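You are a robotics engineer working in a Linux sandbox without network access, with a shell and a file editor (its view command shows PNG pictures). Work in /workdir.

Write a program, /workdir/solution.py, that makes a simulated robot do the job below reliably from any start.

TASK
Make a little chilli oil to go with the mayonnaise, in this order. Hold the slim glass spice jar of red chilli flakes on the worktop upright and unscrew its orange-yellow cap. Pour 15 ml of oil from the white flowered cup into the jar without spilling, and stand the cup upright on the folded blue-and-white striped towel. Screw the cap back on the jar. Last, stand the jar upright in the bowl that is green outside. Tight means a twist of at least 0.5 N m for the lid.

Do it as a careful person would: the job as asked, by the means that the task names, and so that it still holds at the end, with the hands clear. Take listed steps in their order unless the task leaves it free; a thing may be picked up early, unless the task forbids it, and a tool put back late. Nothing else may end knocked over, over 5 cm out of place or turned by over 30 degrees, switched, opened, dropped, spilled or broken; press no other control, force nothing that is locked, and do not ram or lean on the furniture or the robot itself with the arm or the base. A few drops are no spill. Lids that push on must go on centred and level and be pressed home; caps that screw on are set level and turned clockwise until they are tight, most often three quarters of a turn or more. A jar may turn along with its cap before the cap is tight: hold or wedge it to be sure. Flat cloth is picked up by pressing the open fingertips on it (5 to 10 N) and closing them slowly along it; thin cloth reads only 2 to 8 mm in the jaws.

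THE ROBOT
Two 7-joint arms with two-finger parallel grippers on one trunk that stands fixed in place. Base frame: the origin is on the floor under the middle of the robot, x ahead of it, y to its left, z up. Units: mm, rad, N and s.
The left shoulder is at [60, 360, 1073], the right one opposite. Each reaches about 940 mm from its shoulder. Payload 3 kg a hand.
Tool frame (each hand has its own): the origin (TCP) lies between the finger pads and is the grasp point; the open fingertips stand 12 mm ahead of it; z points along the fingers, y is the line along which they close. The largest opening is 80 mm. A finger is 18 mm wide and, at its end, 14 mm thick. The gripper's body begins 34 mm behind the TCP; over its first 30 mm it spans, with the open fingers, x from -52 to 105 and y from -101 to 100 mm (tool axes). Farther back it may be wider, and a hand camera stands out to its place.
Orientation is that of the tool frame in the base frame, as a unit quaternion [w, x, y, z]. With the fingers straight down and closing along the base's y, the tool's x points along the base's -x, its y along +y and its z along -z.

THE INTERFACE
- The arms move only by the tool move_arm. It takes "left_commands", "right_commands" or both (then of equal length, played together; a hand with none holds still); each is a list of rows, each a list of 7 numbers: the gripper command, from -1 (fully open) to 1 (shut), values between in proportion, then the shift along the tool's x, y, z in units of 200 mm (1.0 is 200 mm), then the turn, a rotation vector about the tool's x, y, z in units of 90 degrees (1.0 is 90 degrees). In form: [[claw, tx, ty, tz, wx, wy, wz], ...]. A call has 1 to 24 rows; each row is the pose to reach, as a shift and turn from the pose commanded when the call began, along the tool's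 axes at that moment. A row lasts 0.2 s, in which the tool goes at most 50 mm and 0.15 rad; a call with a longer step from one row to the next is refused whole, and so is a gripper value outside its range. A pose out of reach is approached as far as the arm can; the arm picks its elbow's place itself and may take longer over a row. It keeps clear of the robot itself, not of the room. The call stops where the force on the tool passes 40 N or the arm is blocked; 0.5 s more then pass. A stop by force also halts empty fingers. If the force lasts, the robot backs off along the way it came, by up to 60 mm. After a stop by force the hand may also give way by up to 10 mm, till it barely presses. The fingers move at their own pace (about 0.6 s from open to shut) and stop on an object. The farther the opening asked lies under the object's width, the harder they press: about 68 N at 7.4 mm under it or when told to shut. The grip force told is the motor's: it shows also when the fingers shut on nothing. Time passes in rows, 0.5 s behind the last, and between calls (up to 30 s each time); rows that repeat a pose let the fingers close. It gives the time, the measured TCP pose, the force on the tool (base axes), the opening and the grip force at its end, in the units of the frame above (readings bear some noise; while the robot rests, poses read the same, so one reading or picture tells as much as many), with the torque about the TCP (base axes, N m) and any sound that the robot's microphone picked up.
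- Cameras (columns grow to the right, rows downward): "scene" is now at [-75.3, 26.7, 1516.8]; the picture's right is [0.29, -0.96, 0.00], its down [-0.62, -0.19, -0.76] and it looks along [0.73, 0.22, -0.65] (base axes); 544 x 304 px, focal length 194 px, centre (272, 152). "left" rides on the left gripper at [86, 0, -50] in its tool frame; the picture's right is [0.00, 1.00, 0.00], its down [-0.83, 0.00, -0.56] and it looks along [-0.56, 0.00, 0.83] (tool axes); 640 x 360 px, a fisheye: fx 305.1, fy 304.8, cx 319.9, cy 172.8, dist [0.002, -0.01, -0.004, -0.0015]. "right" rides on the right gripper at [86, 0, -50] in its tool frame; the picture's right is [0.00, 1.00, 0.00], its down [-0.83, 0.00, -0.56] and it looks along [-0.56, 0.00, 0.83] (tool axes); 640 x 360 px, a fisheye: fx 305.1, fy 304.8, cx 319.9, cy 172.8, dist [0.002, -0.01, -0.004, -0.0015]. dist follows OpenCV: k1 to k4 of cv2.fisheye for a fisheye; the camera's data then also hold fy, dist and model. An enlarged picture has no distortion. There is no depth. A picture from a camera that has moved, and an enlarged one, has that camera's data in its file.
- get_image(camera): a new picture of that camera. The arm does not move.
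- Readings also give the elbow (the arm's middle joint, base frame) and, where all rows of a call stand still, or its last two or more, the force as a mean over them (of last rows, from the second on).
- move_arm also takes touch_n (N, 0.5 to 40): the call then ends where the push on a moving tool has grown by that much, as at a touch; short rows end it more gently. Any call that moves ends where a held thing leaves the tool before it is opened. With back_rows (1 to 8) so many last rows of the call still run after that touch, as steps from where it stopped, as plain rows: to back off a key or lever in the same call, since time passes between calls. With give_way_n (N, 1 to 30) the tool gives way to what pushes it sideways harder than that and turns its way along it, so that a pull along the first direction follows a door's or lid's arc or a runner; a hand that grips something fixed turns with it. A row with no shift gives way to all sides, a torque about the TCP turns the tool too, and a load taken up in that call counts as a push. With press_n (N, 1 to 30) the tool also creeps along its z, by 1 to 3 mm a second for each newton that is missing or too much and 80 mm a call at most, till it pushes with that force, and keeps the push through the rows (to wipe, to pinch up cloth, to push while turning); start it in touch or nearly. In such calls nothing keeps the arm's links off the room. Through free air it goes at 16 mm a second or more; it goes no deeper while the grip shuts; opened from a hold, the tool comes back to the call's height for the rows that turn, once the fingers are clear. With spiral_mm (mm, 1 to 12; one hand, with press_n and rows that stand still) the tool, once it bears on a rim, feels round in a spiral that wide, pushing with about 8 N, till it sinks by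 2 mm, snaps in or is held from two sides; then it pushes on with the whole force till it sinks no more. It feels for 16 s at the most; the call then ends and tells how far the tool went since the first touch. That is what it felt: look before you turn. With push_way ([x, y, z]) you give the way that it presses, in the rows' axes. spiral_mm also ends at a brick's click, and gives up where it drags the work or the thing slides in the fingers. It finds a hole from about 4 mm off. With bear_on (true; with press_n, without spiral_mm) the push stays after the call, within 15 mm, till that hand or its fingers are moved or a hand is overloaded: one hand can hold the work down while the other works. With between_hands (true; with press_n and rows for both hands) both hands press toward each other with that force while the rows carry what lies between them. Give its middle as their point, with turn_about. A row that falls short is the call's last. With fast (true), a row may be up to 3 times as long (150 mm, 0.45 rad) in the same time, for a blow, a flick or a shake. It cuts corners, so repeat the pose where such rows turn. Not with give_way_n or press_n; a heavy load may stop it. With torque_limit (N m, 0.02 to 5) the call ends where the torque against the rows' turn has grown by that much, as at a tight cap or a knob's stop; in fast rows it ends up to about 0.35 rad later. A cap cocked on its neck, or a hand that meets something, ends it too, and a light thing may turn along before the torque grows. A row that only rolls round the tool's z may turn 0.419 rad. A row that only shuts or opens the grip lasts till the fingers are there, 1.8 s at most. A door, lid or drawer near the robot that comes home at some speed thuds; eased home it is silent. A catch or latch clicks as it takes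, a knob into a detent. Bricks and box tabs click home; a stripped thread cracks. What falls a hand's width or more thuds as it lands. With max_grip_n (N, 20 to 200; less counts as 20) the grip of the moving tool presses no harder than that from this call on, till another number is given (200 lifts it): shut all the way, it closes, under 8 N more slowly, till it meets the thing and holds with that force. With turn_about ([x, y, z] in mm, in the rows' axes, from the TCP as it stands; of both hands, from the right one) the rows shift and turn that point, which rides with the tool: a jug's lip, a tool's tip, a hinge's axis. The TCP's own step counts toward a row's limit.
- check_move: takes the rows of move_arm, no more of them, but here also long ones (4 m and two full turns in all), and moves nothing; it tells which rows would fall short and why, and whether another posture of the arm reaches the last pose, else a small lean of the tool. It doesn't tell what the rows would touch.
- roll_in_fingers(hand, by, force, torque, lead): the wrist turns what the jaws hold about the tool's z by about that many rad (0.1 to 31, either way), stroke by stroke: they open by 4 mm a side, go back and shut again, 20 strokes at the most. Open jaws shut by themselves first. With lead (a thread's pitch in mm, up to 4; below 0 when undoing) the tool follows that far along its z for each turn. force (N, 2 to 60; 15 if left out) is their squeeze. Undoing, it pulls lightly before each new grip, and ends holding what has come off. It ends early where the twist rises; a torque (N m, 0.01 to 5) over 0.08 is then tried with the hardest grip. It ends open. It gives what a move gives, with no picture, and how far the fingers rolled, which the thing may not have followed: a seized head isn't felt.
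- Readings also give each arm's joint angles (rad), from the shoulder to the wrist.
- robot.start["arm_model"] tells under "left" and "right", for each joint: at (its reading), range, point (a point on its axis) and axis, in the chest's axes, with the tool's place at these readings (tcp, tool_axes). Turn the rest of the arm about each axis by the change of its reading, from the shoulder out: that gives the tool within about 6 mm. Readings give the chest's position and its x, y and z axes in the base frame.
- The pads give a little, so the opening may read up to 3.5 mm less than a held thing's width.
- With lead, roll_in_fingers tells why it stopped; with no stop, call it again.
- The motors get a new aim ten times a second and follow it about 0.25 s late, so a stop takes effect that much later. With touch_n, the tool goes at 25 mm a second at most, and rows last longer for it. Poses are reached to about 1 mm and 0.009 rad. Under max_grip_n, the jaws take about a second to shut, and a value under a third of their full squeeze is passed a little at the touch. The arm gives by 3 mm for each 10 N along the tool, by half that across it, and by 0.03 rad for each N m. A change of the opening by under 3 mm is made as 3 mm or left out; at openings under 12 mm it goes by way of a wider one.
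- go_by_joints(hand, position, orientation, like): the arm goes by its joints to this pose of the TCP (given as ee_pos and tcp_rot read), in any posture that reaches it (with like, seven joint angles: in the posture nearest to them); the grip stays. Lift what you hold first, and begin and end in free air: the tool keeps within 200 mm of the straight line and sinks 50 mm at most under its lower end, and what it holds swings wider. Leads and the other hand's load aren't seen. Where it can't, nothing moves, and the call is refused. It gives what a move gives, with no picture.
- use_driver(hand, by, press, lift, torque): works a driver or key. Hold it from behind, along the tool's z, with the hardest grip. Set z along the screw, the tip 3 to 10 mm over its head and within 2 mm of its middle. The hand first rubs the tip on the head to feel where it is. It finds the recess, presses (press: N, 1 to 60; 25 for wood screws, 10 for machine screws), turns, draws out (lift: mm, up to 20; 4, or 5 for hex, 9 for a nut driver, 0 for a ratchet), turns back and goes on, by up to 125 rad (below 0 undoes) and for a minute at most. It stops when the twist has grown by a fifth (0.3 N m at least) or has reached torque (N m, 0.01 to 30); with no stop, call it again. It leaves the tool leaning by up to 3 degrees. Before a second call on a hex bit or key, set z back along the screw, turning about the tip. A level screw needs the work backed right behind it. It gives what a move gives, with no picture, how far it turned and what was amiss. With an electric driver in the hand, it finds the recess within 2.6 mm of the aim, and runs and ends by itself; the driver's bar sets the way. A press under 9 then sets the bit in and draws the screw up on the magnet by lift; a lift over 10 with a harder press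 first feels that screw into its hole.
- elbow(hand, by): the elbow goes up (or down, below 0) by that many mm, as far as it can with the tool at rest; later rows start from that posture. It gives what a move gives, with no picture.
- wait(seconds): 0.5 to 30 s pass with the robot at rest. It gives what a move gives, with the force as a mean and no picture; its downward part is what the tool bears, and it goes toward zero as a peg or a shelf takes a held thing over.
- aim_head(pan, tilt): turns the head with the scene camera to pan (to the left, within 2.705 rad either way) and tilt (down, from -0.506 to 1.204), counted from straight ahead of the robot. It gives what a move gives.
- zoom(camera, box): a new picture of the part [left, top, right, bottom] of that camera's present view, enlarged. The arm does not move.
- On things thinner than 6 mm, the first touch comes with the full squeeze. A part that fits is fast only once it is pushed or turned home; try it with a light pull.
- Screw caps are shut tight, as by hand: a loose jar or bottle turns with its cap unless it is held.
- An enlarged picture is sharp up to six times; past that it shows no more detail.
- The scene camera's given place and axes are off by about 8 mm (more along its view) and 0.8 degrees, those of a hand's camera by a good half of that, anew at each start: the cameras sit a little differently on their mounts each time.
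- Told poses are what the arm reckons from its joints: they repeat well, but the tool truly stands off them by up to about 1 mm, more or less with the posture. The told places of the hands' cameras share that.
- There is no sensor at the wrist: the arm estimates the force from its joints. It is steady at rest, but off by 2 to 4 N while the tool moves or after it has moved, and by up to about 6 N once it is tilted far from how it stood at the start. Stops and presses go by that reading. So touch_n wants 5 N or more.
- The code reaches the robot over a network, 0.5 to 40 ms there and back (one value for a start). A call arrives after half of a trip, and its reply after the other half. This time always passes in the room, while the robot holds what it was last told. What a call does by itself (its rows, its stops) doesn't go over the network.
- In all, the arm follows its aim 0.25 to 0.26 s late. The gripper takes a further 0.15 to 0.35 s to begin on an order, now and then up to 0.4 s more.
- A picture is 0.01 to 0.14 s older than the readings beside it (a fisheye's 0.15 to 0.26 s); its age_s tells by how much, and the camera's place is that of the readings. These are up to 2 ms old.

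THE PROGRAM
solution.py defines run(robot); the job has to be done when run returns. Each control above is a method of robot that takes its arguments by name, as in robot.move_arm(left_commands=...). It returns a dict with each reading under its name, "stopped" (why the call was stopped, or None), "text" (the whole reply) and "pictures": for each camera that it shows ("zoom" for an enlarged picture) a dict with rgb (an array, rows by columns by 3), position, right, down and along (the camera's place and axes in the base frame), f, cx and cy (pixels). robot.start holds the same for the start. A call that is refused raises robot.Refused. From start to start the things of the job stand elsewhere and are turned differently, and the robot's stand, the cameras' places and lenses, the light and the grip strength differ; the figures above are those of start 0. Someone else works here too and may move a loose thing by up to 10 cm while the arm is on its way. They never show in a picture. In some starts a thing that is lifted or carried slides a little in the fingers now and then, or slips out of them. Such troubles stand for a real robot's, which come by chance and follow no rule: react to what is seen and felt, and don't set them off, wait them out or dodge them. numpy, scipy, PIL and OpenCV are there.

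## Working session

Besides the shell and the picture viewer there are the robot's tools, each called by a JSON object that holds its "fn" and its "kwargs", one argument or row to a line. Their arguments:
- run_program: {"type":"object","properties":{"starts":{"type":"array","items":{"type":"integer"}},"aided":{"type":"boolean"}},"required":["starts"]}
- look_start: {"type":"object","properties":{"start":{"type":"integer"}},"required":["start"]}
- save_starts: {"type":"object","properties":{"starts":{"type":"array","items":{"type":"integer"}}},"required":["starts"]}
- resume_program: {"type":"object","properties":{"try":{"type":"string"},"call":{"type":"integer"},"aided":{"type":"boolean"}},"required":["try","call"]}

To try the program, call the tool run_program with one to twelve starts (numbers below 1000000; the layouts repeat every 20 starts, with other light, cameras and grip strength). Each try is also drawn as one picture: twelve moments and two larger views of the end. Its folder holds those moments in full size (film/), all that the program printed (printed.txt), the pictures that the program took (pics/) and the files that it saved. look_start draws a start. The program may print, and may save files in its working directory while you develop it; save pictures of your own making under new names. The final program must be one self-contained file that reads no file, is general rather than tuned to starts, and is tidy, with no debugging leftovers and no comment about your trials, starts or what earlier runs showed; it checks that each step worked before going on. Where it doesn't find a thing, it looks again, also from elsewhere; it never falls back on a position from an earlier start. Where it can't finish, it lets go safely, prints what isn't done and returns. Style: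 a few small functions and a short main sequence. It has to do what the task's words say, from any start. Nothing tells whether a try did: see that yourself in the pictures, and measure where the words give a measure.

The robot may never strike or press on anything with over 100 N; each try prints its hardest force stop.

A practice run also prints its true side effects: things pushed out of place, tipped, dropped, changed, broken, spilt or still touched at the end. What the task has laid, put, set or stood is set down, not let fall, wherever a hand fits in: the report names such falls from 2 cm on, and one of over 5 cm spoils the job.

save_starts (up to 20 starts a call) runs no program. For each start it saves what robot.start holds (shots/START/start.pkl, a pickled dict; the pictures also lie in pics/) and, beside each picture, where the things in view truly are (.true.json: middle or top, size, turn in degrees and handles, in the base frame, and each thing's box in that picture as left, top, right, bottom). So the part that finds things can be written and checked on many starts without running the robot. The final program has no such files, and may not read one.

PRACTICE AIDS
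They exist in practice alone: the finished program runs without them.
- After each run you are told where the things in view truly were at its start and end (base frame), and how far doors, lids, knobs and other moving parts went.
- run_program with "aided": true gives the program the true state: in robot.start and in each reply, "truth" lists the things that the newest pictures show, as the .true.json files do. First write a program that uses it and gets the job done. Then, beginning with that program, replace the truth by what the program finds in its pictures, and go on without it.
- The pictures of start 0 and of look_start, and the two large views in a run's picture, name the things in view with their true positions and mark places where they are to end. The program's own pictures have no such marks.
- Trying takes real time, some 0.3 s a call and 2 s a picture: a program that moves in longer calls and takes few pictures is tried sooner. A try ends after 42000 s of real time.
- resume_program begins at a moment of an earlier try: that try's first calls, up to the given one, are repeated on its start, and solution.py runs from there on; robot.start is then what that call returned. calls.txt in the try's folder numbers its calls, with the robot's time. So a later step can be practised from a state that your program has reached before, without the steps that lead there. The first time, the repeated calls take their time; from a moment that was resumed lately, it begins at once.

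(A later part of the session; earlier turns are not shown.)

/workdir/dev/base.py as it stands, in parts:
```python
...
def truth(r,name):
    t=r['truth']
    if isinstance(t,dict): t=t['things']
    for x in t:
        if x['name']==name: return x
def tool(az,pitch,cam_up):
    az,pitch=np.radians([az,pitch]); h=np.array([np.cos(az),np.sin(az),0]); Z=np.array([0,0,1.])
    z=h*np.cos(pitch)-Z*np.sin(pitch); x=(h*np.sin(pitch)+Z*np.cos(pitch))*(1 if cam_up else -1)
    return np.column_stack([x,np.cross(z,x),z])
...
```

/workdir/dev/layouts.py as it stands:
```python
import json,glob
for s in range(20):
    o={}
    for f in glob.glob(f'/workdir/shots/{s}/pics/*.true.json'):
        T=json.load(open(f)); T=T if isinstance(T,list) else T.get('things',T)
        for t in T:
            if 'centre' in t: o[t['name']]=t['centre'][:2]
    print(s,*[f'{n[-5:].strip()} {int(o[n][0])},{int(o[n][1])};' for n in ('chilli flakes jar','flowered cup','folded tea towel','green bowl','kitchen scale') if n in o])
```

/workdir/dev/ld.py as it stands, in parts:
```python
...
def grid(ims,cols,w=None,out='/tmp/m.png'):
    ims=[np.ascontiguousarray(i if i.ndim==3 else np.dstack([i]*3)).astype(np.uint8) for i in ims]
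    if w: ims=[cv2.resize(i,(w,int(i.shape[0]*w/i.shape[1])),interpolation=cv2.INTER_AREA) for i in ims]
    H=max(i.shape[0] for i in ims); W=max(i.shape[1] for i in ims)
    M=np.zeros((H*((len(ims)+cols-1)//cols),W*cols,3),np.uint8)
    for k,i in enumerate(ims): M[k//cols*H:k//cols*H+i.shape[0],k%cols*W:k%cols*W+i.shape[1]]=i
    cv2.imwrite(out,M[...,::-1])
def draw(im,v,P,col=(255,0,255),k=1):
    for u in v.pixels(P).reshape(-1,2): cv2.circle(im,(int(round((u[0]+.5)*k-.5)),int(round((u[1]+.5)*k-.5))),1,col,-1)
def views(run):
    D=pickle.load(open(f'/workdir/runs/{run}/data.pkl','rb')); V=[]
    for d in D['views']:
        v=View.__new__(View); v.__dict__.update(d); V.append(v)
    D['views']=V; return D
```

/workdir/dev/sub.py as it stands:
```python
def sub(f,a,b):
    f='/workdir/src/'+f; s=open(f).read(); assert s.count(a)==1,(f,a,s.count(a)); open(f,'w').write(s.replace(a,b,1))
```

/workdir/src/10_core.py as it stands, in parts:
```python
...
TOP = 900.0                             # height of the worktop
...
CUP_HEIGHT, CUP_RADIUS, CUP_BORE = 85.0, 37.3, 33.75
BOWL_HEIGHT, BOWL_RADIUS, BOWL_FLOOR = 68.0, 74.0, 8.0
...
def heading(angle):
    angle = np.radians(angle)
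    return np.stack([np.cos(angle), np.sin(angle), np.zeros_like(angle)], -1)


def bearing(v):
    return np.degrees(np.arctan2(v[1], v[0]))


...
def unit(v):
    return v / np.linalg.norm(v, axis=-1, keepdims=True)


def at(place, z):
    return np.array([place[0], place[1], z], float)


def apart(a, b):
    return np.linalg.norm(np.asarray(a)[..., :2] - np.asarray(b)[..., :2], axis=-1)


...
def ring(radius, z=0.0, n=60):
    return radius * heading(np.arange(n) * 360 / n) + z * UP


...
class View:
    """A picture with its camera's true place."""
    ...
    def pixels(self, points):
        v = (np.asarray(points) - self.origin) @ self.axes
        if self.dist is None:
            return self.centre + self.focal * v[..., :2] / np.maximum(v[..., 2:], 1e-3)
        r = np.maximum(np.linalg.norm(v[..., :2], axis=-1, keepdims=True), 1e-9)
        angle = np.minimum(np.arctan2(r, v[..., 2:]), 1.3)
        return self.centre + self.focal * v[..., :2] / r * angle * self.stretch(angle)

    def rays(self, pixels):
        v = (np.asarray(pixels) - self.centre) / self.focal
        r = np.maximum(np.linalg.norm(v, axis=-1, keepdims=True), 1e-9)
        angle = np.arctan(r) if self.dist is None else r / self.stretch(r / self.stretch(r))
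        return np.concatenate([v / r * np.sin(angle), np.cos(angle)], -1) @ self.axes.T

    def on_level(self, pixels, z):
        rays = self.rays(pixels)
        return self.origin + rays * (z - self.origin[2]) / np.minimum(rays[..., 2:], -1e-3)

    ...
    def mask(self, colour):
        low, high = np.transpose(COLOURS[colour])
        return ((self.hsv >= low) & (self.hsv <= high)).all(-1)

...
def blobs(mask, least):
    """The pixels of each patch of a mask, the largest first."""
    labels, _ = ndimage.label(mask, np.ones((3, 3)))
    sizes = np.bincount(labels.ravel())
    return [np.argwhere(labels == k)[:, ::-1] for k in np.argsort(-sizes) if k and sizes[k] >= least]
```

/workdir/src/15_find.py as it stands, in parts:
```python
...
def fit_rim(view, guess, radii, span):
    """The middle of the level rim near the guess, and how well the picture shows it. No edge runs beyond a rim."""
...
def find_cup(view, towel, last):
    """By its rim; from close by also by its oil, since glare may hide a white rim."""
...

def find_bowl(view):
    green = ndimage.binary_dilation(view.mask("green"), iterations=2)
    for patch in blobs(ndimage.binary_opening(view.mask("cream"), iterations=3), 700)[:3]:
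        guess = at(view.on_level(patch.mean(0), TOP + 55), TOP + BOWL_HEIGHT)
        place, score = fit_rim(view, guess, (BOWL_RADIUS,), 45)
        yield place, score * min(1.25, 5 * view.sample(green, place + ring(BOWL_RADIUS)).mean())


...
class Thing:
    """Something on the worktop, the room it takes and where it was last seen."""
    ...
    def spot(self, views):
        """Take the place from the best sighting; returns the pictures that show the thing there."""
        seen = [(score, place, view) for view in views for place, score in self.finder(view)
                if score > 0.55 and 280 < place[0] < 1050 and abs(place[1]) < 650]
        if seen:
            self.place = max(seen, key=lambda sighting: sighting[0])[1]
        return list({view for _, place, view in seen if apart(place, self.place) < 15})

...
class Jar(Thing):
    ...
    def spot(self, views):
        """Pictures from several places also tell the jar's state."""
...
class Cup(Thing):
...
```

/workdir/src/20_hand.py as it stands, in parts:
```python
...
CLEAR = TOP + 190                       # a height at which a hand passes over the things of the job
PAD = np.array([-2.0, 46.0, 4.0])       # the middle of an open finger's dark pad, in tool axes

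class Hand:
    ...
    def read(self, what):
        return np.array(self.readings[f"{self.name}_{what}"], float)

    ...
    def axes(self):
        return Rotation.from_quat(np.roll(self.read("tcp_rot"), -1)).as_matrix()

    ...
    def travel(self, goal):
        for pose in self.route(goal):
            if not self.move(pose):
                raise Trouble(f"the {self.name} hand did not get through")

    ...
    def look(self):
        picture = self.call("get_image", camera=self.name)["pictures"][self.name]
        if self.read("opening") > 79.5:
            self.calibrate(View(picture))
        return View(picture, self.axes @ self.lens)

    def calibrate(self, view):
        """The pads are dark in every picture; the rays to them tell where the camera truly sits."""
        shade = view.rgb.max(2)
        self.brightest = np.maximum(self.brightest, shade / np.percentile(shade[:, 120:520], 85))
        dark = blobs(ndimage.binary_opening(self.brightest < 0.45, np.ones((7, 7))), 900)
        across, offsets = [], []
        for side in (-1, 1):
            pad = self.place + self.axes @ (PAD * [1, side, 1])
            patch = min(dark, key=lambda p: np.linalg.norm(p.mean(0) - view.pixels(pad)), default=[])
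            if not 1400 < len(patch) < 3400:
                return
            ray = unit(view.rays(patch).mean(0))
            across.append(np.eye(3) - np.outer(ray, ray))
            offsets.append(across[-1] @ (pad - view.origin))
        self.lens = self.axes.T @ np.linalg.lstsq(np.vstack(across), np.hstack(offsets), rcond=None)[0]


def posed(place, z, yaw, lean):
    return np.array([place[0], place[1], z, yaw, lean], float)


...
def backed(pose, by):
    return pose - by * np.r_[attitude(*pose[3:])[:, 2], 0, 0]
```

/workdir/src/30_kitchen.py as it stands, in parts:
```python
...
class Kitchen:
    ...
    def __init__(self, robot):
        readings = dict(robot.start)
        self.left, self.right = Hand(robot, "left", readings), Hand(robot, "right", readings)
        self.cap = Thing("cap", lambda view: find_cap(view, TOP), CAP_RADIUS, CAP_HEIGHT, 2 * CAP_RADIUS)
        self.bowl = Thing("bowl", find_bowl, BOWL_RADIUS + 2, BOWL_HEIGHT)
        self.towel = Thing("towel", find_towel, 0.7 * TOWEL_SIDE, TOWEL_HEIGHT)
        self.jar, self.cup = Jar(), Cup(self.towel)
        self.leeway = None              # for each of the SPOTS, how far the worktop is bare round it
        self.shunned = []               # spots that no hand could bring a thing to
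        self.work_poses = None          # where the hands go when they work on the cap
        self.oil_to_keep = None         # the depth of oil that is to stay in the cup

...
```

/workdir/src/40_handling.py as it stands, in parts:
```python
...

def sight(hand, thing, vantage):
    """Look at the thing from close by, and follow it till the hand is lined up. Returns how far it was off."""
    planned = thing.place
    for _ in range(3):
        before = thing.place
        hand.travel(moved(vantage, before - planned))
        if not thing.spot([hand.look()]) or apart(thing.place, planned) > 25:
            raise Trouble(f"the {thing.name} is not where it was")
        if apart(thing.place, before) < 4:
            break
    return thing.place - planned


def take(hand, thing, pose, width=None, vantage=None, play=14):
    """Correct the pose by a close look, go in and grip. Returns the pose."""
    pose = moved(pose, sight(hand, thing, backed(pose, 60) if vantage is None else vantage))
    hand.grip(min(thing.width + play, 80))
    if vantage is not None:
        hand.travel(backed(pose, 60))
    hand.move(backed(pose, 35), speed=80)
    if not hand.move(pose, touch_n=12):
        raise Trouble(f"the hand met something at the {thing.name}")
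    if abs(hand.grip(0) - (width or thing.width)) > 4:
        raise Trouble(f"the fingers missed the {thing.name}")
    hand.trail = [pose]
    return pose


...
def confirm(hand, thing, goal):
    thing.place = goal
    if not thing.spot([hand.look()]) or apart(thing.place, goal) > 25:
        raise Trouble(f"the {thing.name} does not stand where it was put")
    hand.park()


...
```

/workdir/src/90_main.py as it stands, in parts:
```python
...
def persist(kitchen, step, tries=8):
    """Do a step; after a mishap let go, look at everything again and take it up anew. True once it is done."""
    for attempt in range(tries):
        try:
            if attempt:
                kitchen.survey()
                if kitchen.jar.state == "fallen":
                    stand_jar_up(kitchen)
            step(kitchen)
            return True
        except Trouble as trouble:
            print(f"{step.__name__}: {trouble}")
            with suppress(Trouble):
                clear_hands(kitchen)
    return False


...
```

View /tmp/m.png

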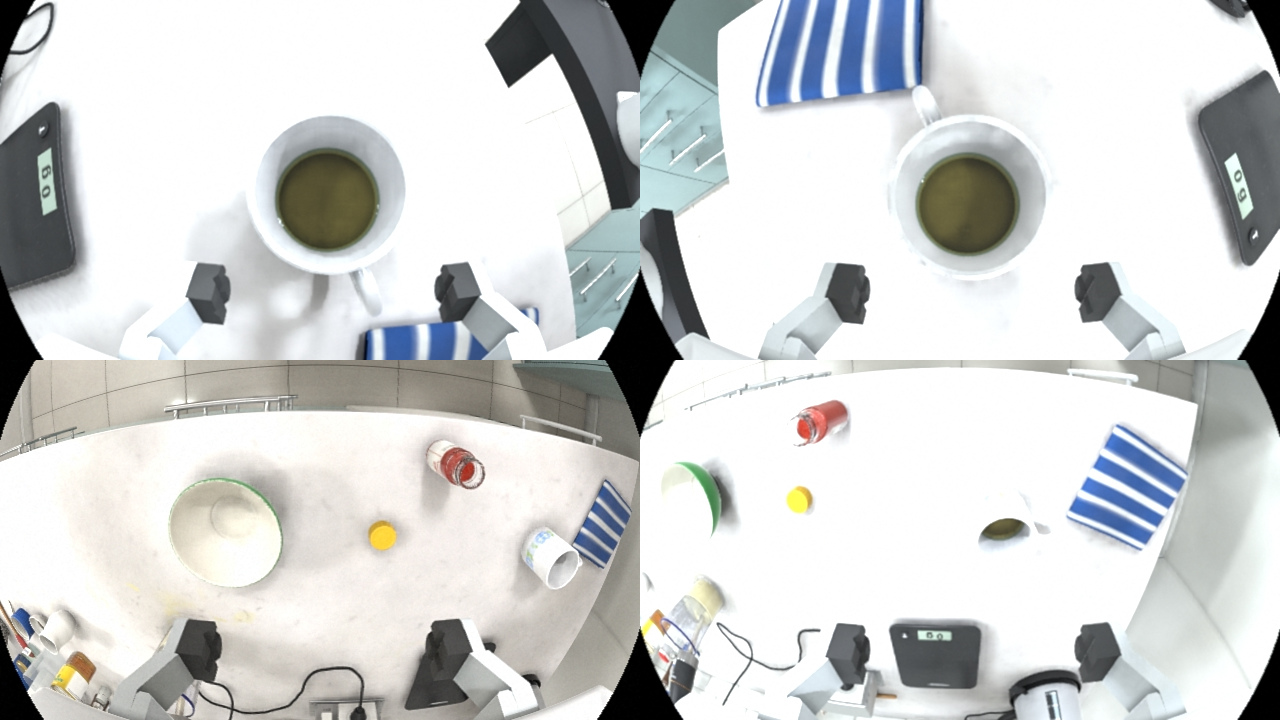

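```bash
cd /workdir && cat > /tmp/a.py <<'E'
exec(open('dev/ld.py').read())
V=views('025_start100')['views']
ims=[]
for i in (24,29,34):
    v=V[i]
    print(i,v.lens,[(p,round(s,2)) for p,s in find_cup(v,np.array([704,458,917.]),np.array([742,259,985.]))])
    im=v.rgb.copy(); c=at(v.truth['cup'],985); draw(im,v,c+ring(CUP_BORE)); draw(im,v,c+ring(CUP_RADIUS),(0,200,0))
    m=v.rgb.copy(); m[v.mask('dim')]=(255,0,0); m[v.mask('olive')]=(0,255,0)
    ims+=[im,m]
print([ (i,V[i].lens.round(1)) for i in range(0,36) if V[i].hand=='left'])
grid(ims,2)
E
python3 /tmp/a.py
```

```text
24 [-56.06   0.79  50.05] [(array([762.73, 254.63, 985.  ]), np.float64(0.27)), (array([765.06, 259.13, 985.  ]), np.float64(0.17)), (array([765.03, 259.14, 985.  ]), np.float64(0.17)), (array([742.02, 270.3 , 985.  ]), np.float64(-1.58))]
29 [-55.87  -0.45  49.69] [(array([761.5 , 243.17, 985.  ]), np.float64(0.19)), (array([755.55, 224.86, 985.  ]), np.float64(0.22)), (array([739.39, 246.67, 985.  ]), np.float64(-1.98))]
34 [-55.15  -0.13  49.92] [(array([723.7 , 238.63, 985.  ]), np.float64(0.11)), (array([816.54, 224.09, 985.  ]), np.float64(0.22))]
[(1, array([ 7. , -5.5, -4.8])), (3, array([ 7.4, -5.3, -5. ])), (4, array([ 7.4, -5.3, -5. ])), (6, array([ 7.4, -5.3, -5. ])), (8, array([ 7.4, -5.3, -5. ])), (9, array([ 7.4, -5.3, -5. ])), (11, array([ 7.4, -5.3, -5. ])), (13, array([ 7.4, -5.3, -5. ])), (14, array([ 7.4, -5.3, -5. ])), (15, array([ 7.4, -5.3, -5. ])), (16, array([ 7.4, -5.3, -5. ])), (17, array([ 7.4, -5.3, -5. ])), (18, array([ 7.4, -5.3, -5. ])), (19, array([ 7.4, -5.3, -5. ])), (24, array([-56.1,   0.8,  50. ])), (26, array([-55.6,  -0.1,  50. ])), (28, array([-55.5,   0.2,  50.1])), (29, array([-55.9,  -0.5,  49.7])), (31, array([-55.8,  -0.1,  50.1])), (33, array([-55.3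,   0. ,  50.3])), (34, array([-55.2,  -0.1,  49.9]))]
```

```bash
cd /workdir && cat > /tmp/a.py <<'E'
exec(open('dev/ld.py').read())
V=views('025_start100')['views']
B=0; ims=[]
for i,v in enumerate(V[:30]):
    if v.hand=='left' and v.opening>79.5:
        sh=v.rgb.max(2); w=np.percentile(sh[:,120:520],85); B=np.maximum(B,sh/w)
        dark=blobs(ndimage.binary_opening(B<0.45,np.ones((7,7))),100)
        print(i,v.tag,w,[(len(p),p.mean(0).round(1)) for p in dark], v.lens.round(1))
        if i in (1,9,19,24):
            m=v.rgb.copy(); m[B<0.45]=(255,0,0); ims+=[v.rgb[240:,130:510],m[240:,130:510]]
grid([cv2.resize(i,None,fx=2,fy=2) for i in ims],2)
E
python3 /tmp/a.py
```

```text
1 persist 255.0 [(9673, array([221.8,  37.9])), (1983, array([455.5, 291.4])), (1660, array([ 13.3, 332.8])), (1622, array([626. , 332.8])), (1603, array([210.7, 292.8])), (1218, array([522.1, 185.3])), (1161, array([10.8, 22.5])), (1118, array([628.3,  21.7])), (488, array([403.1,   4.1])), (161, array([ 80.8, 275.3])), (157, array([ 72.7, 260.8]))] [ 7.  -5.5 -4.8]
3 persist 255.0 [(1923, array([455.7, 291.4])), (1660, array([ 13.3, 332.8])), (1584, array([625.9, 333.5])), (1514, array([211.3, 292.9])), (1145, array([10.7, 22.4])), (1118, array([628.3,  21.7]))] [ 7.4 -5.3 -5. ]
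4 take 255.0 [(1893, array([455.8, 291. ])), (1658, array([ 13.3, 332.8])), (1582, array([626. , 333.5])), (1145, array([10.7, 22.4])), (1078, array([628.5,  21.4])), (1022, array([213.7, 284.6])), (128, array([198.1, 303.5]))] [ 7.4 -5.3 -5. ]
6 persist 255.0 [(1893, array([455.8, 291. ])), (1658, array([ 13.3, 332.8])), (1582, array([626. , 333.5])), (1145, array([10.7, 22.4])), (1078, array([628.5,  21.4])), (1022, array([213.7, 284.6])), (128, array([198.1, 303.5]))] [ 7.4 -5.3 -5. ]
8 persist 255.0 [(1893, array([455.8, 291. ])), (1658, array([ 13.3, 332.8])), (1582, array([626. , 333.5])), (1142, array([10.7, 22.3])), (1078, array([628.5,  21.4])), (975, array([214.3, 284.8])), (128, array([198.1, 303.5]))] [ 7.4 -5.3 -5. ]
9 take 255.0 [(1893, array([455.8, 291. ])), (1658, array([ 13.3, 332.8])), (1582, array([626. , 333.5])), (1134, array([10.7, 22. ])), (1078, array([628.5,  21.4])), (975, array([214.3, 284.8])), (128, array([198.1, 303.5]))] [ 7.4 -5.3 -5. ]
11 persist 254.0 [(1893, array([455.8, 291. ])), (1658, array([ 13.3, 332.8])), (1582, array([626. , 333.5])), (1134, array([10.7, 22. ])), (1078, array([628.5,  21.4])), (975, array([214.3, 284.8])), (128, array([198.1, 303.5]))] [ 7.4 -5.3 -5. ]
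13 persist 255.0 [(1891, array([455.8, 291. ])), (1658, array([ 13.3, 332.8])), (1582, array([626. , 333.5])), (1134, array([10.7, 22. ])), (1078, array([628.5,  21.4])), (932, array([215., 285.])), (125, array([198. , 303.6]))] [ 7.4 -5.3 -5. ]
14 take 255.0 [(1891, array([455.8, 291. ])), (1658, array([ 13.3, 332.8])), (1582, array([626. , 333.5])), (1134, array([10.7, 22. ])), (1078, array([628.5,  21.4])), (925, array([215. , 284.8]))] [ 7.4 -5.3 -5. ]
15 shift 255.0 [(1881, array([455.9, 291. ])), (1658, array([ 13.3, 332.8])), (1582, array([626. , 333.5])), (1134, array([10.7, 22. ])), (1078, array([628.5,  21.4])), (918, array([214.9, 284.7]))] [ 7.4 -5.3 -5. ]
16 take 255.0 [(1881, array([455.9, 291. ])), (1658, array([ 13.3, 332.8])), (1582, array([626. , 333.5])), (1134, array([10.7, 22. ])), (1078, array([628.5,  21.4])), (918, array([214.9, 284.7]))] [ 7.4 -5.3 -5. ]
17 shift 255.0 [(1658, array([ 13.3, 332.8])), (1646, array([457.3, 291.8])), (1582, array([626. , 333.5])), (1134, array([10.7, 22. ])), (1078, array([628.5,  21.4])), (918, array([214.9, 284.7]))] [ 7.4 -5.3 -5. ]
18 take 255.0 [(1658, array([ 13.3, 332.8])), (1582, array([626. , 333.5])), (1134, array([10.7, 22. ])), (1078, array([628.5,  21.4])), (918, array([214.9, 284.7])), (848, array([452.3, 302.5]))] [ 7.4 -5.3 -5. ]
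19 take 255.0 [(1658, array([ 13.3, 332.8])), (1582, array([626. , 333.5])), (1134, array([10.7, 22. ])), (1078, array([628.5,  21.4])), (918, array([214.9, 284.7])), (847, array([452.3, 302.5]))] [ 7.4 -5.3 -5. ]
24 take 255.0 [(1658, array([ 13.3, 332.8])), (1582, array([626. , 333.5])), (1134, array([10.7, 22. ])), (1078, array([628.5,  21.4])), (847, array([452.3, 302.5])), (796, array([216. , 286.1]))] [-56.1   0.8  50. ]
26 persist 255.0 [(1658, array([ 13.3, 332.8])), (1582, array([626. , 333.5])), (1134, array([10.7, 22. ])), (1078, array([628.5,  21.4])), (847, array([452.3, 302.5])), (796, array([216. , 286.1]))] [-55.6  -0.1  50. ]
28 persist 255.0 [(1658, array([ 13.3, 332.8])), (1582, array([626. , 333.5])), (1134, array([10.7, 22. ])), (1078, array([628.5,  21.4])), (847, array([452.3, 302.5])), (796, array([216. , 286.1]))] [-55.5   0.2  50.1]
29 take 255.0 [(1658, array([ 13.3, 332.8])), (1582, array([626. , 333.5])), (1134, array([10.7, 22. ])), (1078, array([628.5,  21.4])), (847, array([452.3, 302.5])), (796, array([216. , 286.1]))] [-55.9  -0.5  49.7]
```

View /tmp/m.png

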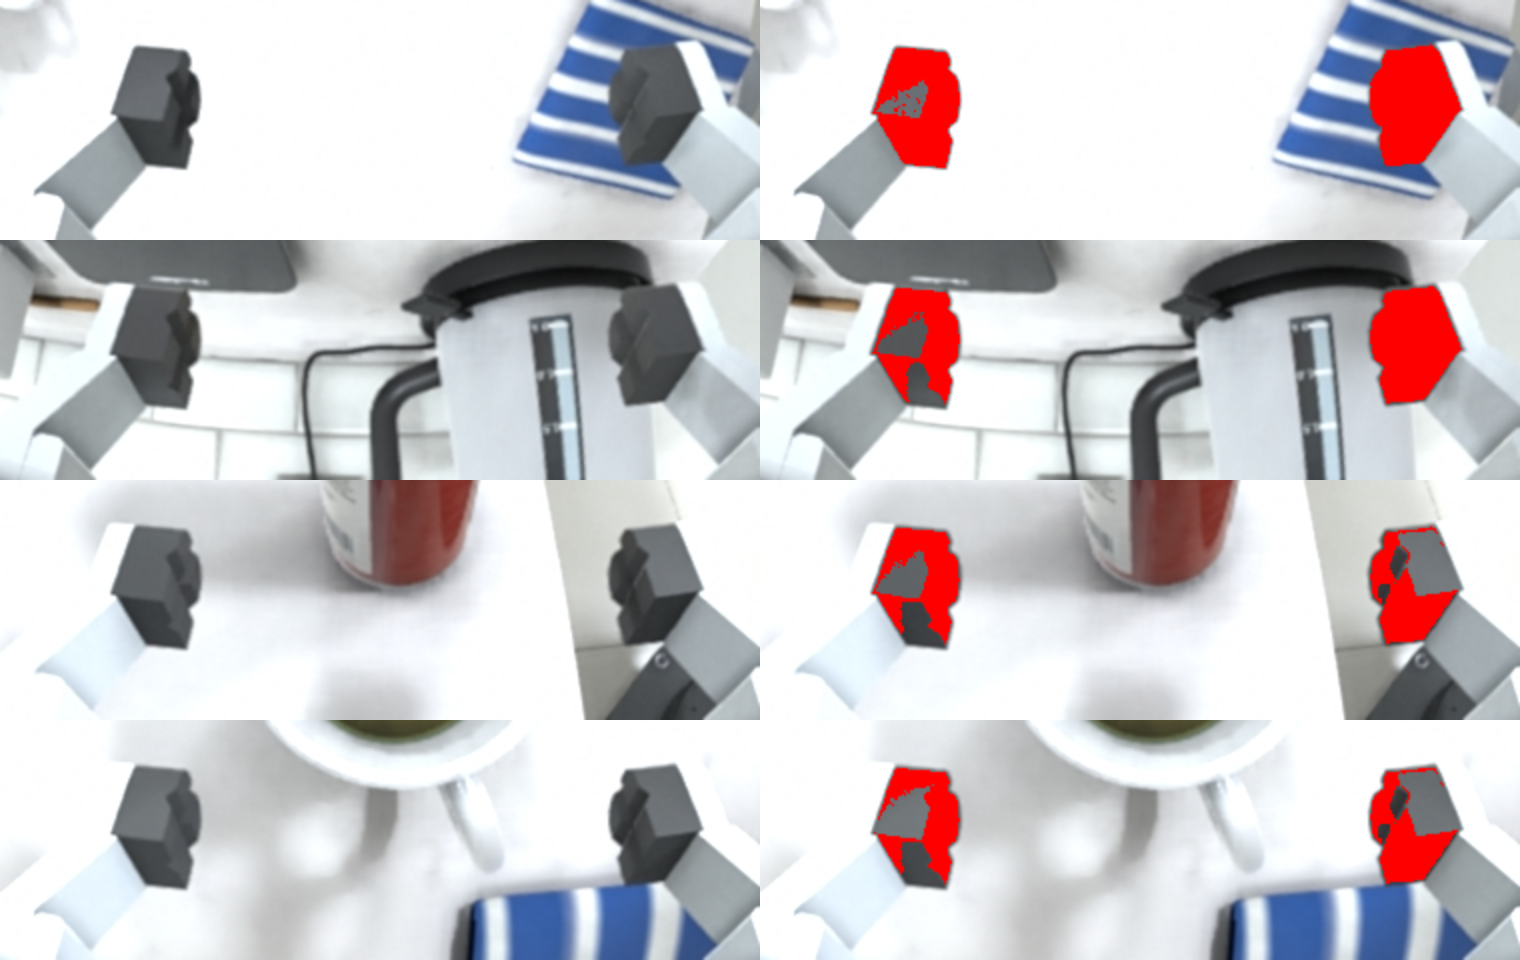

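```bash
cd /workdir && ls runs/025_start100/pics | head -5; cat > /tmp/a.py <<'E'
exec(open('dev/ld.py').read())
import os
def cal(V,n):
    B=0; lens=None; sizes=None
    for v in V[:n]:
        shade=v.rgb.max(2); B=np.maximum(B,shade/np.percentile(shade[:,120:520],85))
        dark=blobs(ndimage.binary_opening(ndimage.binary_fill_holes(ndimage.binary_closing(B<0.45,iterations=2)),np.ones((7,7))),900)
        o=v.origin-v.tool@v.lens; w=View.__new__(View); w.__dict__.update(v.__dict__); w.origin=o
        A=[];b=[];S=[]
        for side in (-1,1):
            pad=v.tcp+v.tool@(PAD*[1,side,1])
            P=[p for p in dark if 1400<len(p)<3400 and np.linalg.norm(p.mean(0)-w.pixels(pad))<50]
            if not P: break
            ray=unit(w.rays(P[0]).mean(0)); A.append(np.eye(3)-np.outer(ray,ray)); b.append(A[-1]@(pad-o)); S.append((len(P[0]),round(np.linalg.norm(P[0].mean(0)-w.pixels(pad)))))
        else:
            lens=v.tool.T@np.linalg.lstsq(np.vstack(A),np.hstack(b),rcond=None)[0]; sizes=S
    return lens,sizes
for d in sorted(glob.glob('runs/02[45]_start*')):
    V=views(os.path.basename(d))['views']
    for h in ('left','right'):
        W=[v for v in V if v.hand==h and v.opening>79.5]
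        l,s=cal(W,2); l3,_=cal(W,3)
        print(d[5:],h[0],l,s,'3:',None if l3 is None else (l3-l).round(1),'old2',(W[1].lens-l).round(1),'oldend',(W[-1].lens-l).round(1))
E
python3 /tmp/a.py
```

```text
000_left.json
000_left.png
000_right.json
000_right.png
000_scene.json
024_start100 l [ 5.8  -5.51 -3.92] [(1890, 21), (1927, 6)] 3: [ 0.3  0.  -0.4] old2 [ 1.4 -0.2 -1. ] oldend [ 1.4 -0.3 -1.2]
024_start100 r [ 4.92 -2.03 -5.52] [(2006, 14), (2027, 6)] 3: [-0.4  0.6 -0.4] old2 [ 0.  0. -0.] oldend [ 0.1 -0.  -0.1]
024_start102 l [ 7.84  4.43 -5.86] [(1823, 1), (1831, 21)] 3: [0. 0. 0.] old2 [ 0.  0. -0.] oldend [ 0.  0. -0.]
024_start102 r [-2.49 -0.4   3.45] [(2424, 6), (2421, 7)] 3: [-0.3 -0.9 -0.6] old2 [-0.  0. -0.] oldend [-0.4  0.1 -0.3]
024_start110 l [-0.55  0.58 -0.33] [(2313, 2), (2382, 2)] 3: [ 0.4  0.2 -0. ] old2 [-0.  -0.   0.1] oldend [0.  0.5 0.3]
024_start110 r [ 4.66 -4.82 -3.63] [(2021, 18), (1972, 6)] 3: [-0.3  0.5 -0.1] old2 [-0.  0.  0.] oldend [-0.2 -0.1  0. ]
024_start111 l [3.49 3.52 3.  ] [(2190, 14), (2197, 16)] 3: [-0.1 -0.  -0.1] old2 [ 0.  0. -0.] oldend [ 1.4 -0.2 -1.1]
024_start111 r [-0.75  3.32 -1.44] [(2291, 9), (2309, 10)] 3: [-0.1 -0.2 -0.4] old2 [-0. -0.  0.] oldend [-0.2 -0.1  0.1]
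024_start112 l [-2.15  0.48 -0.68] [(2367, 6), (2345, 4)] 3: [-0.   0.8  0.1] old2 [ 0. -0. -0.] oldend [0.4 0.4 0.1]
024_start112 r [ 0.65  2.72 -4.09] [(2139, 9), (2151, 13)] 3: [-0.4  0.  -0. ] old2 [-0.  0. -0.] oldend [-0.6 -0.2 -1.4]
024_start114 l [-1.8  -1.59  6.83] [(2477, 14), (2520, 17)] 3: [ 0.3 -0.1  0. ] old2 [-0. -0.  0.] oldend [ 0.5 -0.3 -0.3]
024_start114 r [ 3.   -1.06  6.08] [(2345, 17), (2605, 20)] 3: [0.3 0.2 0.2] old2 [-0.6 -0.1 -0.5] oldend [-0.3 -0.1 -0.5]
024_start115 l [ 2.2  1.8 -6.2] [(2026, 11), (2003, 14)] 3: [-0.2  0.  -0.1] old2 [-0.1  0.  -0. ] oldend [1.2 1.  0. ]
024_start115 r [ 5.88  3.57 -8.14] [(1964, 11), (1948, 20)] 3: [-0.1  0.5 -0. ] old2 [ 0. -0. -0.] oldend [-0.2  0.1 -0.1]Traceback (most recent call last):
  File "/tmp/a.py", line 23, in <module>
    print(d[5:],h[0],l,s,'3:',None if l3 is None else (l3-l).round(1),'old2',(W[1].lens-l).round(1),'oldend',(W[-1].lens-l).round(1))
                                                       ~~^~
TypeError: unsupported operand type(s) for -: 'float' and 'NoneType'
```

```bash
cd /workdir && cat > /tmp/e.py <<'E'
exec(open('dev/sub.py').read())
s=open('src/20_hand.py').read()
a=s.index('        dark = blobs(ndimage.binary_opening(self.brightest'); b=s.index('def posed(')
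s=s[:a]+'''        dark = ndimage.binary_fill_holes(ndimage.binary_closing(self.brightest < 0.45, iterations=2))
        patches = blobs(ndimage.binary_opening(dark, np.ones((7, 7))), 1500)
        pads = self.place + PAD * [[1, -1, 1], [1, 1, 1]] @ self.axes.T
        found = [patch for pad in pads for patch in patches if apart(patch.mean(0), view.pixels(pad)) < 50]
        if len(found) == 2 and len(found[0]) < 3400 and abs(len(found[0]) / len(found[1]) - 1) < 0.08:
            rays = [unit(view.rays(patch).mean(0)) for patch in found]
            across = [np.eye(3) - np.outer(ray, ray) for ray in rays]
            offsets = sum(part @ (pad - view.origin) for part, pad in zip(across, pads))
            self.lens = self.axes.T @ np.linalg.solve(sum(across), offsets)


'''+s[b:]
s=s.replace('pads = self.place + PAD * [[1, -1, 1], [1, 1, 1]] @ self.axes.T','pads = self.place + PADS @ self.axes.T')
s=s.replace('''PAD = np.array([-2.0, 46.0, 4.0])       # the middle of an open finger's dark pad, in tool axes''','''PADS = np.array([(-2, -46, 4), (-2, 46, 4)])    # the middles of the open fingers' dark pads, in tool axes''')
open('src/20_hand.py','w').write(s)
E
python3 /tmp/e.py; cat > /tmp/a.py <<'E'
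exec(open('dev/ld.py').read())
import os,json
from PIL import Image
class H(Hand):
    def __init__(s): s.brightest=0.; s.lens=np.zeros(3)
    place=property(lambda s:s.p); axes=property(lambda s:s.a)
for d in sorted(glob.glob('runs/02[345]_start*')):
    V=views(os.path.basename(d))['views']; out=''
    for h in ('left','right'):
        W=[v for v in V if v.hand==h and v.opening>79.5]; hd=H(); L=[]; n=0
        v0=View.__new__(View); v0.__dict__.update(W[0].__dict__); v0.rgb=np.array(Image.open(f'{d}/pics/000_{h}.png').convert('RGB'))
        for v in [v0]+W:
            w=View.__new__(View); w.__dict__.update(v.__dict__); w.origin=v.origin-v.tool@v.lens
            hd.p,hd.a=v.tcp,v.tool; old=hd.lens; hd.calibrate(w); n+=hd.lens is not old; L.append(hd.lens)
        L=np.array(L); out+=f' {h[0]} {L[2].round(1)} n {n}/{len(L)} drift {np.abs(L[2:]-L[2]).max():.1f} vs old {np.abs(L[2]-W[1].lens).max():.1f} |'
    print(d[5:],out)
E
python3 /tmp/a.py
```

```text
023_start100  l [ 6.  -5.  -4.2] n 4/18 drift 0.6 vs old 1.4 | r [ 4.5 -2.2 -5.6] n 10/11 drift 0.6 vs old 0.0 |
023_start102  l [ 7.8  4.4 -5.9] n 2/15 drift 0.0 vs old 0.0 | r [-2.5 -0.3  3.5] n 14/14 drift 0.6 vs old 0.0 |
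023_start103  l [-2.3 -1.1 -3.4] n 8/9 drift 1.0 vs old 0.0 | r [-0.9 -1.8 -0.2] n 13/13 drift 1.0 vs old 0.0 |
023_start104  l [ 2.4  4.4 -4.8] n 9/9 drift 0.9 vs old 0.0 | r [ 2.7 -4.4 -6. ] n 10/11 drift 0.8 vs old 0.0 |
023_start105  l [0.7 3.7 4.4] n 14/15 drift 1.0 vs old 0.0 | r [-3.3 -3.1 -5.4] n 12/13 drift 0.6 vs old 0.0 |
023_start106  l [-7.  -0.5  6.9] n 5/6 drift 0.3 vs old 0.0 | r [-2.  -0.7 -8.3] n 14/14 drift 0.6 vs old 0.0 |
023_start108  l [-1.3  1.4 -0.1] n 8/8 drift 0.9 vs old 0.0 | r [-2.  -1.4  4.3] n 8/9 drift 1.0 vs old 0.0 |
023_start110  l [-0.6  0.6 -0.3] n 14/14 drift 0.6 vs old 0.0 | r [ 4.6 -4.8 -3.6] n 3/18 drift 0.6 vs old 0.0 |
024_start100  l [ 5.8 -5.5 -4.1] n 4/30 drift 0.4 vs old 1.4 | r [ 4.9 -2.  -5.5] n 17/18 drift 0.6 vs old 0.0 |
024_start102  l [ 7.8  4.4 -5.9] n 2/14 drift 0.0 vs old 0.0 | r [-2.5 -0.4  3.4] n 3/13 drift 0.0 vs old 0.0 |
024_start110  l [-0.6  0.5 -0.3] n 14/14 drift 0.6 vs old 0.0 | r [ 4.6 -4.8 -3.6] n 7/8 drift 0.6 vs old 0.0 |
024_start111  l [3.5 3.5 3. ] n 8/9 drift 0.7 vs old 0.0 | r [-0.7  3.3 -1.4] n 12/13 drift 0.7 vs old 0.0 |
024_start112  l [-2.1  0.5 -0.7] n 20/21 drift 0.8 vs old 0.0 | r [ 0.6  2.7 -4.1] n 22/36 drift 0.6 vs old 0.0 |
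024_start114  l [-1.8 -1.6  6.9] n 9/9 drift 0.6 vs old 0.0 | r [ 2.4 -1.2  5.6] n 18/18 drift 0.5 vs old 0.0 |
024_start115  l [ 2.1  1.8 -6.2] n 8/9 drift 0.7 vs old 0.0 | r [ 5.9  3.6 -8.1] n 10/11 drift 0.5 vs old 0.0 |
024_start116  l [ 0.5 -2.2  1.5] n 9/10 drift 1.0 vs old 0.0 | r [-2.5 -1.7 -3.9] n 10/11 drift 0.5 vs old 0.0 |
024_start118  l [-0.8  4.1  8.5] n 8/8 drift 1.1 vs old 0.0 | r [-1.9 -2.2  3. ] n 17/18 drift 0.7 vs old 0.0 |
024_start119  l [-0.8  1.9 -1.5] n 14/14 drift 0.7 vs old 0.0 | r [-4.8 -2.8  9.6] n 6/7 drift 1.0 vs old 0.0 |
025_start100  l [ 6.  -5.  -4.2] n 2/37 drift 0.0 vs old 1.4 | r [ 4.5 -2.2 -5.6] n 23/24 drift 0.8 vs old 0.0 |
025_start102  l [ 7.8  4.4 -5.8] n 2/11 drift 0.0 vs old 0.0 | r [-2.4 -0.3  3.5] n 3/11 drift 0.0 vs old 0.0 |
025_start112  l [-2.1  0.7 -0.6] n 21/22 drift 0.9 vs old 0.0 | r [ 0.4  2.7 -4.4] n 21/21 drift 0.5 vs old 0.0 |
025_start118  l [-1.   3.8  8.7] n 49/49 drift 1.0 vs old 0.0 | r [-1.8 -2.   3. ] n 37/38 drift 0.6 vs old 0.0 |
025_start120  l [ 7.9  1.2 -0.6] n 5/6 drift 0.9 vs old 0.0 | r [-0.7 -3.4  4. ] n 9/10 drift 0.5 vs old 0.0 |
025_start123  l [ 1.9 -1.2 -3.4] n 11/11 drift 0.7 vs old 0.0 | r [ 6.1  3.2 -5. ] n 11/11 drift 0.8 vs old 0.0 |
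025_start125  l [-1.2 -1.6 -4.5] n 13/14 drift 0.7 vs old 0.0 | r [-4.3  2.  11.2] n 8/9 drift 0.6 vs old 0.0 |
025_start126  l [-3.5 -0.5  1.1] n 7/7 drift 0.7 vs old 0.0 | r [-0.5  2.1 -1.3] n 13/14 drift 0.6 vs old 0.0 |
025_start128  l [-3.2  5.6  0.1] n 9/10 drift 0.8 vs old 0.0 | r [-2.8 -1.4 -1.8] n 10/11 drift 0.6 vs old 0.0 |
025_start133  l [ 9.3 -1.3 -4.8] n 12/13 drift 0.7 vs old 0.0 | r [-4.9 -2.3  1.3] n 9/10 drift 0.8 vs old 0.0 |
025_start134  l [-3.2  6.9  0. ] n 6/7 drift 0.6 vs old 0.0 | r [-4.  -1.  -0.3] n 14/15 drift 0.5 vs old 0.0 |
025_start136  l [ 5.3 -0.9 -0.9] n 9/10 drift 0.8 vs old 0.0 | r [-0.9 -5.6 -5.4] n 10/11 drift 0.5 vs old 0.0 |
```

```bash
cd /workdir && sed -i 's/len(found\[1\]) - 1) < 0.08/len(found[1]) - 1) < 0.15/; s/np.ones((7, 7))), 1500)/np.ones((7, 7))), 1400)/' src/20_hand.py && cat > /tmp/a.py <<'E'
exec(open('dev/ld.py').read())
V=views('025_start100')['views']
for v in V:
    if v.hand=='left': v.origin=v.origin+v.tool@(np.array([6,-5,-4.2])-v.lens)
t=Thing('towel',None,0,0); t.place=np.array([704,458,917.])
for i in (25,30,35,40,45):
    c=Cup(t); c.place=np.array([742,259,985.]); s=c.spot(V[i:i+4]); print(i,c.place,c.handle,[V.index(v) for v in s])
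for i in (24,29,34):
    print(i,[(p,round(s,2)) for p,s in find_cup(V[i],t.place,np.array([742,259,985.]))])
E
python3 /tmp/a.py; python3 dev/layouts.py | head -24
```

```text
25 [742.03 258.2  985.  ] 94.0 [25, 27, 26]
30 [742.43 259.37 985.  ] 94.0 [32, 30, 33, 31]
35 [742.6  259.53 985.  ] 94.0 [35, 37, 36]
40 [742.53 258.37 985.  ] 94.0 [41, 42, 40]
45 [741.57 257.37 985.  ] 94.0 [47, 45, 48, 46]
24 [(array([741.17, 257.33, 985.  ]), np.float64(0.68)), (array([741.13, 257.23, 985.  ]), np.float64(0.45)), (array([741.23, 257.21, 985.  ]), np.float64(0.45)), (array([741.12, 256.04, 985.  ]), 0.56)]
29 [(array([742.33, 258.83, 985.  ]), np.float64(0.79)), (array([742.27, 258.76, 985.  ]), np.float64(0.53)), (array([741.79, 259.28, 985.  ]), 0.56)]
34 [(array([741.  , 258.83, 985.  ]), np.float64(0.38)), (array([741.11, 258.95, 985.  ]), np.float64(0.25))]
0 s jar 907,316; d cup 587,-34; towel 704,458; bowl 692,-241;
1 s jar 612,41; d cup 486,-168; towel 526,390; scale 820,110;
2 s jar 812,268; d cup 543,-65; towel 613,161; bowl 611,-264;
3 s jar 842,12; d cup 587,-138; towel 671,222; bowl 632,-403;
4 s jar 883,171; d cup 725,53; towel 797,431; bowl 703,-300;
5 s jar 753,126; d cup 680,-116; towel 705,342; bowl 662,-327;
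6 s jar 695,-64; d cup 534,-206; towel 480,304; bowl 529,-480;
7 s jar 698,226; d cup 516,15; towel 488,344; bowl 488,-365;
8 s jar 775,89; d cup 732,-129; towel 638,394;
9 s jar 671,88; d cup 462,12; towel 449,365; bowl 461,-377;
10 s jar 673,235; d cup 533,-26; towel 565,415;
11 s jar 699,275; d cup 547,113; towel 498,491; bowl 552,-242;
12 s jar 775,26; d cup 741,-227; towel 736,216; bowl 619,-419;
13 s jar 665,194; d cup 538,-17; towel 458,157; bowl 484,-341;
14 s jar 677,-17; d cup 644,-209; towel 522,145;
15 s jar 591,145; d cup 422,34; towel 532,314; bowl 412,-346;
16 s jar 831,18; d cup 726,-130; towel 579,297;
17 s jar 586,113; d cup 377,-58; towel 543,339; bowl 455,-329;
18 s jar 844,154; d cup 724,-108; towel 645,170;
19 s jar 579,226; d cup 503,-54; towel 401,349;
```

```bash
cd /workdir && cat > /tmp/e.py <<'E'
exec(open('dev/sub.py').read())
sub('40_handling.py','''def sight(hand, thing, vantage):''','''def shows_near(hand, thing, place):
    """Whether the thing is seen near this place: from where the empty hand is, or else from above."""
    if not thing.spot([hand.look()]):
        yaw = 180 + bearing(place[:3] - hand.shoulder)
        hand.travel(posed(place[:3] - 25 * heading(yaw), CLEAR + 40, yaw, 0))
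        if not thing.spot([hand.look()]):
            return False
    return apart(thing.place, place) < 25


def sight(hand, thing, vantage):''')
sub('40_handling.py','''        if not thing.spot([hand.look()]) or apart(thing.place, planned) > 25:''','''        if not shows_near(hand, thing, planned):''')
sub('40_handling.py','''    if not thing.spot([hand.look()]) or apart(thing.place, goal) > 25:''','''    if not shows_near(hand, thing, goal):''')
sub('40_handling.py','''    if vantage is not None:
        hand.travel(backed(pose, 60))
''','''    hand.travel(backed(pose, 60))
''')
E
python3 /tmp/e.py; cat > /tmp/a.py <<'E'
exec(open('dev/ld.py').read())
import os
for d in sorted(glob.glob('runs/02[2345]_start*')):
    V=views(os.path.basename(d))['views']; out=''
    for k in ('towel','bowl','jar','cup','cap'):
        seq=[(i,v.tag,v.step,v.truth[k]) for i,v in enumerate(V) if k in v.truth]
        for a,b in zip(seq,seq[1:]):
            if apart(a[3],b[3])>12 and (k in('towel','bowl') or b[1]=='take' and a[1]=='persist' and b[0]-a[0]<5): out+=f' {k} {a[0]}->{b[0]} {b[1]} {b[2]} {apart(a[3],b[3]):.0f};'
    if out: print(d[5:],out)
E
python3 /tmp/a.py; cat runs/025_start133/printed.txt; grep -h "not where" runs/02[2-5]_start*/printed.txt | sort | uniq -c
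```

```text
stand_jar_in_bowl: the bowl is not where it was
t 525 depths [25.31, 25.26, 20.28]
All done.
      5 open_jar: the cup is not where it was
      5 open_jar: the jar is not where it was
     15 pour_oil: the cup is not where it was
      5 stand_jar_in_bowl: the bowl is not where it was
```

```bash
cd /workdir && grep -c "bowl is not where" runs/02[2-5]_start*/printed.txt | grep -v ":0"; cat > /tmp/a.py <<'E'
exec(open('dev/ld.py').read())
import os
ims=[]
for d in sorted(glob.glob('runs/02[2345]_start*')):
    V=views(os.path.basename(d))['views']; out=[]
    for v in V:
        if v.step=='stand_jar_in_bowl' and v.opening<60:
            r=list(find_bowl(v)); b=max(r,key=lambda x:x[1]) if r else None
            out.append(b and (round(b[1],2),round(apart(b[0],v.truth['bowl']),1) if 'bowl' in v.truth else None))
            if b is None or b[1]<0.62:
                m=v.rgb.copy(); m[v.mask('cream')]=(255,0,0); m[v.mask('green')]=(0,255,0); ims+=[v.rgb,m]
    print(d[5:],[tuple(map(float,o)) if o and o[1] is not None else o for o in out],end='; ')
print(len(ims))
grid(ims[-12:],4,400)
E
python3 /tmp/a.py
```

```text
runs/022_start13/printed.txt:4
runs/025_start133/printed.txt:1
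022_start0 []; 022_start1 [(0.89, 0.6)]; 022_start13 [(0.86, 1.1), (0.85, 1.3), (0.78, 1.5), (0.83, 0.9), (0.87, 1.2)]; 022_start17 [(0.76, 1.4)]; 022_start7 [(0.81, 1.3)]; 022_start9 [(0.87, 1.1)]; 023_start100 []; 023_start102 []; 023_start103 [(0.81, 3.7)]; 023_start104 [(0.75, 1.0)]; 023_start105 [(0.91, 1.4)]; 023_start106 [(0.83, 1.5)]; 023_start108 [(0.84, 1.6)]; 023_start110 [(0.72, 1.9)]; 024_start100 []; 024_start102 [(0.75, 1.8)]; 024_start110 [(0.79, 2.7)]; 024_start111 [(0.8, 1.5)]; 024_start112 [(0.73, 1.2)]; 024_start114 [(0.81, 2.4)]; 024_start115 [(0.83, 2.3)]; 024_start116 [(0.83, 2.4)]; 024_start118 [(0.82, 1.7)]; 024_start119 [(0.8, 2.0)]; 025_start100 []; 025_start102 [(0.72, 0.8)]; 025_start112 [(0.78, 2.2)]; 025_start118 []; 025_start120 []; 025_start123 [(0.88, 0.3)]; 025_start125 [(0.88, 0.3)]; 025_start126 [(0.81, 1.2)]; 025_start128 [(0.84, 0.9)]; 025_start133 [(0.0, 57.9), (0.81, 1.6)]; 025_start134 [(0.81, 3.0)]; 025_start136 [(0.88, 1.4)]; 2
```

View /tmp/m.png

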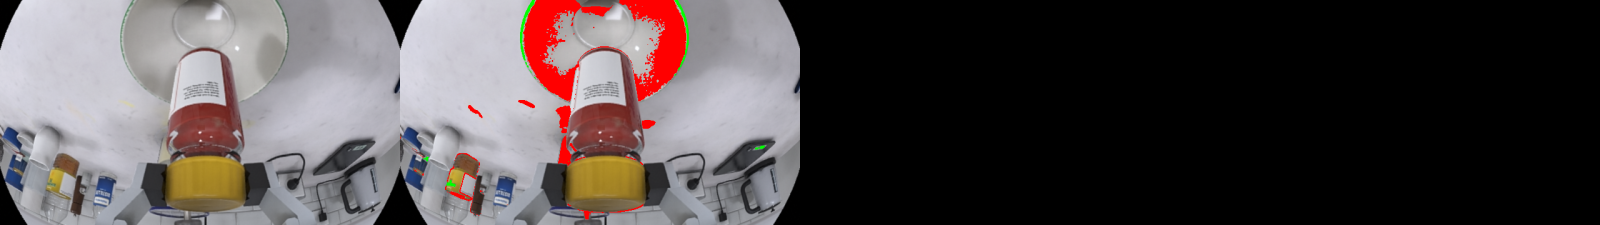

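```bash
cd /workdir && cat > /tmp/e.py <<'E'
exec(open('dev/sub.py').read())
sub('15_find.py','''def find_bowl(view):
    green = ndimage.binary_dilation(view.mask("green"), iterations=2)
    for patch in blobs(ndimage.binary_opening(view.mask("cream"), iterations=3), 700)[:3]:
        guess = at(view.on_level(patch.mean(0), TOP + 55), TOP + BOWL_HEIGHT)
        place, score = fit_rim(view, guess, (BOWL_RADIUS,), 45)
''','''def find_bowl(view, last):
    green = ndimage.binary_dilation(view.mask("green"), iterations=2)
    insides = blobs(ndimage.binary_opening(view.mask("cream"), iterations=3), 700)[:3]
    for guess in [view.on_level(patch.mean(0), TOP + 55) for patch in insides] + [last] * (last is not None):
        place, score = fit_rim(view, at(guess, TOP + BOWL_HEIGHT), (BOWL_RADIUS,), 45)
''')
sub('30_kitchen.py','''Thing("bowl", find_bowl, BOWL''','''Thing("bowl", lambda view: find_bowl(view, self.bowl.place), BOWL''')
sub('90_main.py','''        except Trouble as trouble:
            print(f"{step.__name__}: {trouble}")''','''        except (Trouble, ValueError) as trouble:
            print(f"{step.__name__}: {trouble}")''')
E
python3 /tmp/e.py; cat > /tmp/a.py <<'E'
exec(open('dev/ld.py').read())
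V=views('025_start133')['views']
for v in V:
    if v.step=='stand_jar_in_bowl' and v.opening<60: print([(p,round(s,2)) for p,s in find_bowl(v,v.truth['bowl']+[5,-6,0])],v.truth['bowl'])
E
python3 /tmp/a.py; bash dev/build.sh dev/hooks.py
```

```text
[(array([ 489.29, -251.14,  968.  ]), np.float64(0.0)), (array([ 515.33, -389.65,  968.  ]), np.float64(0.0)), (array([ 485.05, -342.52,  968.  ]), np.float64(0.83))] [ 484. -341.  934.]
[(array([ 484.41, -342.51,  968.  ]), np.float64(0.81)), (array([ 485.24, -339.1 ,  968.  ]), np.float64(0.47)), (array([ 612.54, -356.29,  968.  ]), np.float64(0.0)), (array([ 484.32, -342.5 ,  968.  ]), np.float64(0.81))] [ 484. -341.  934.]
```

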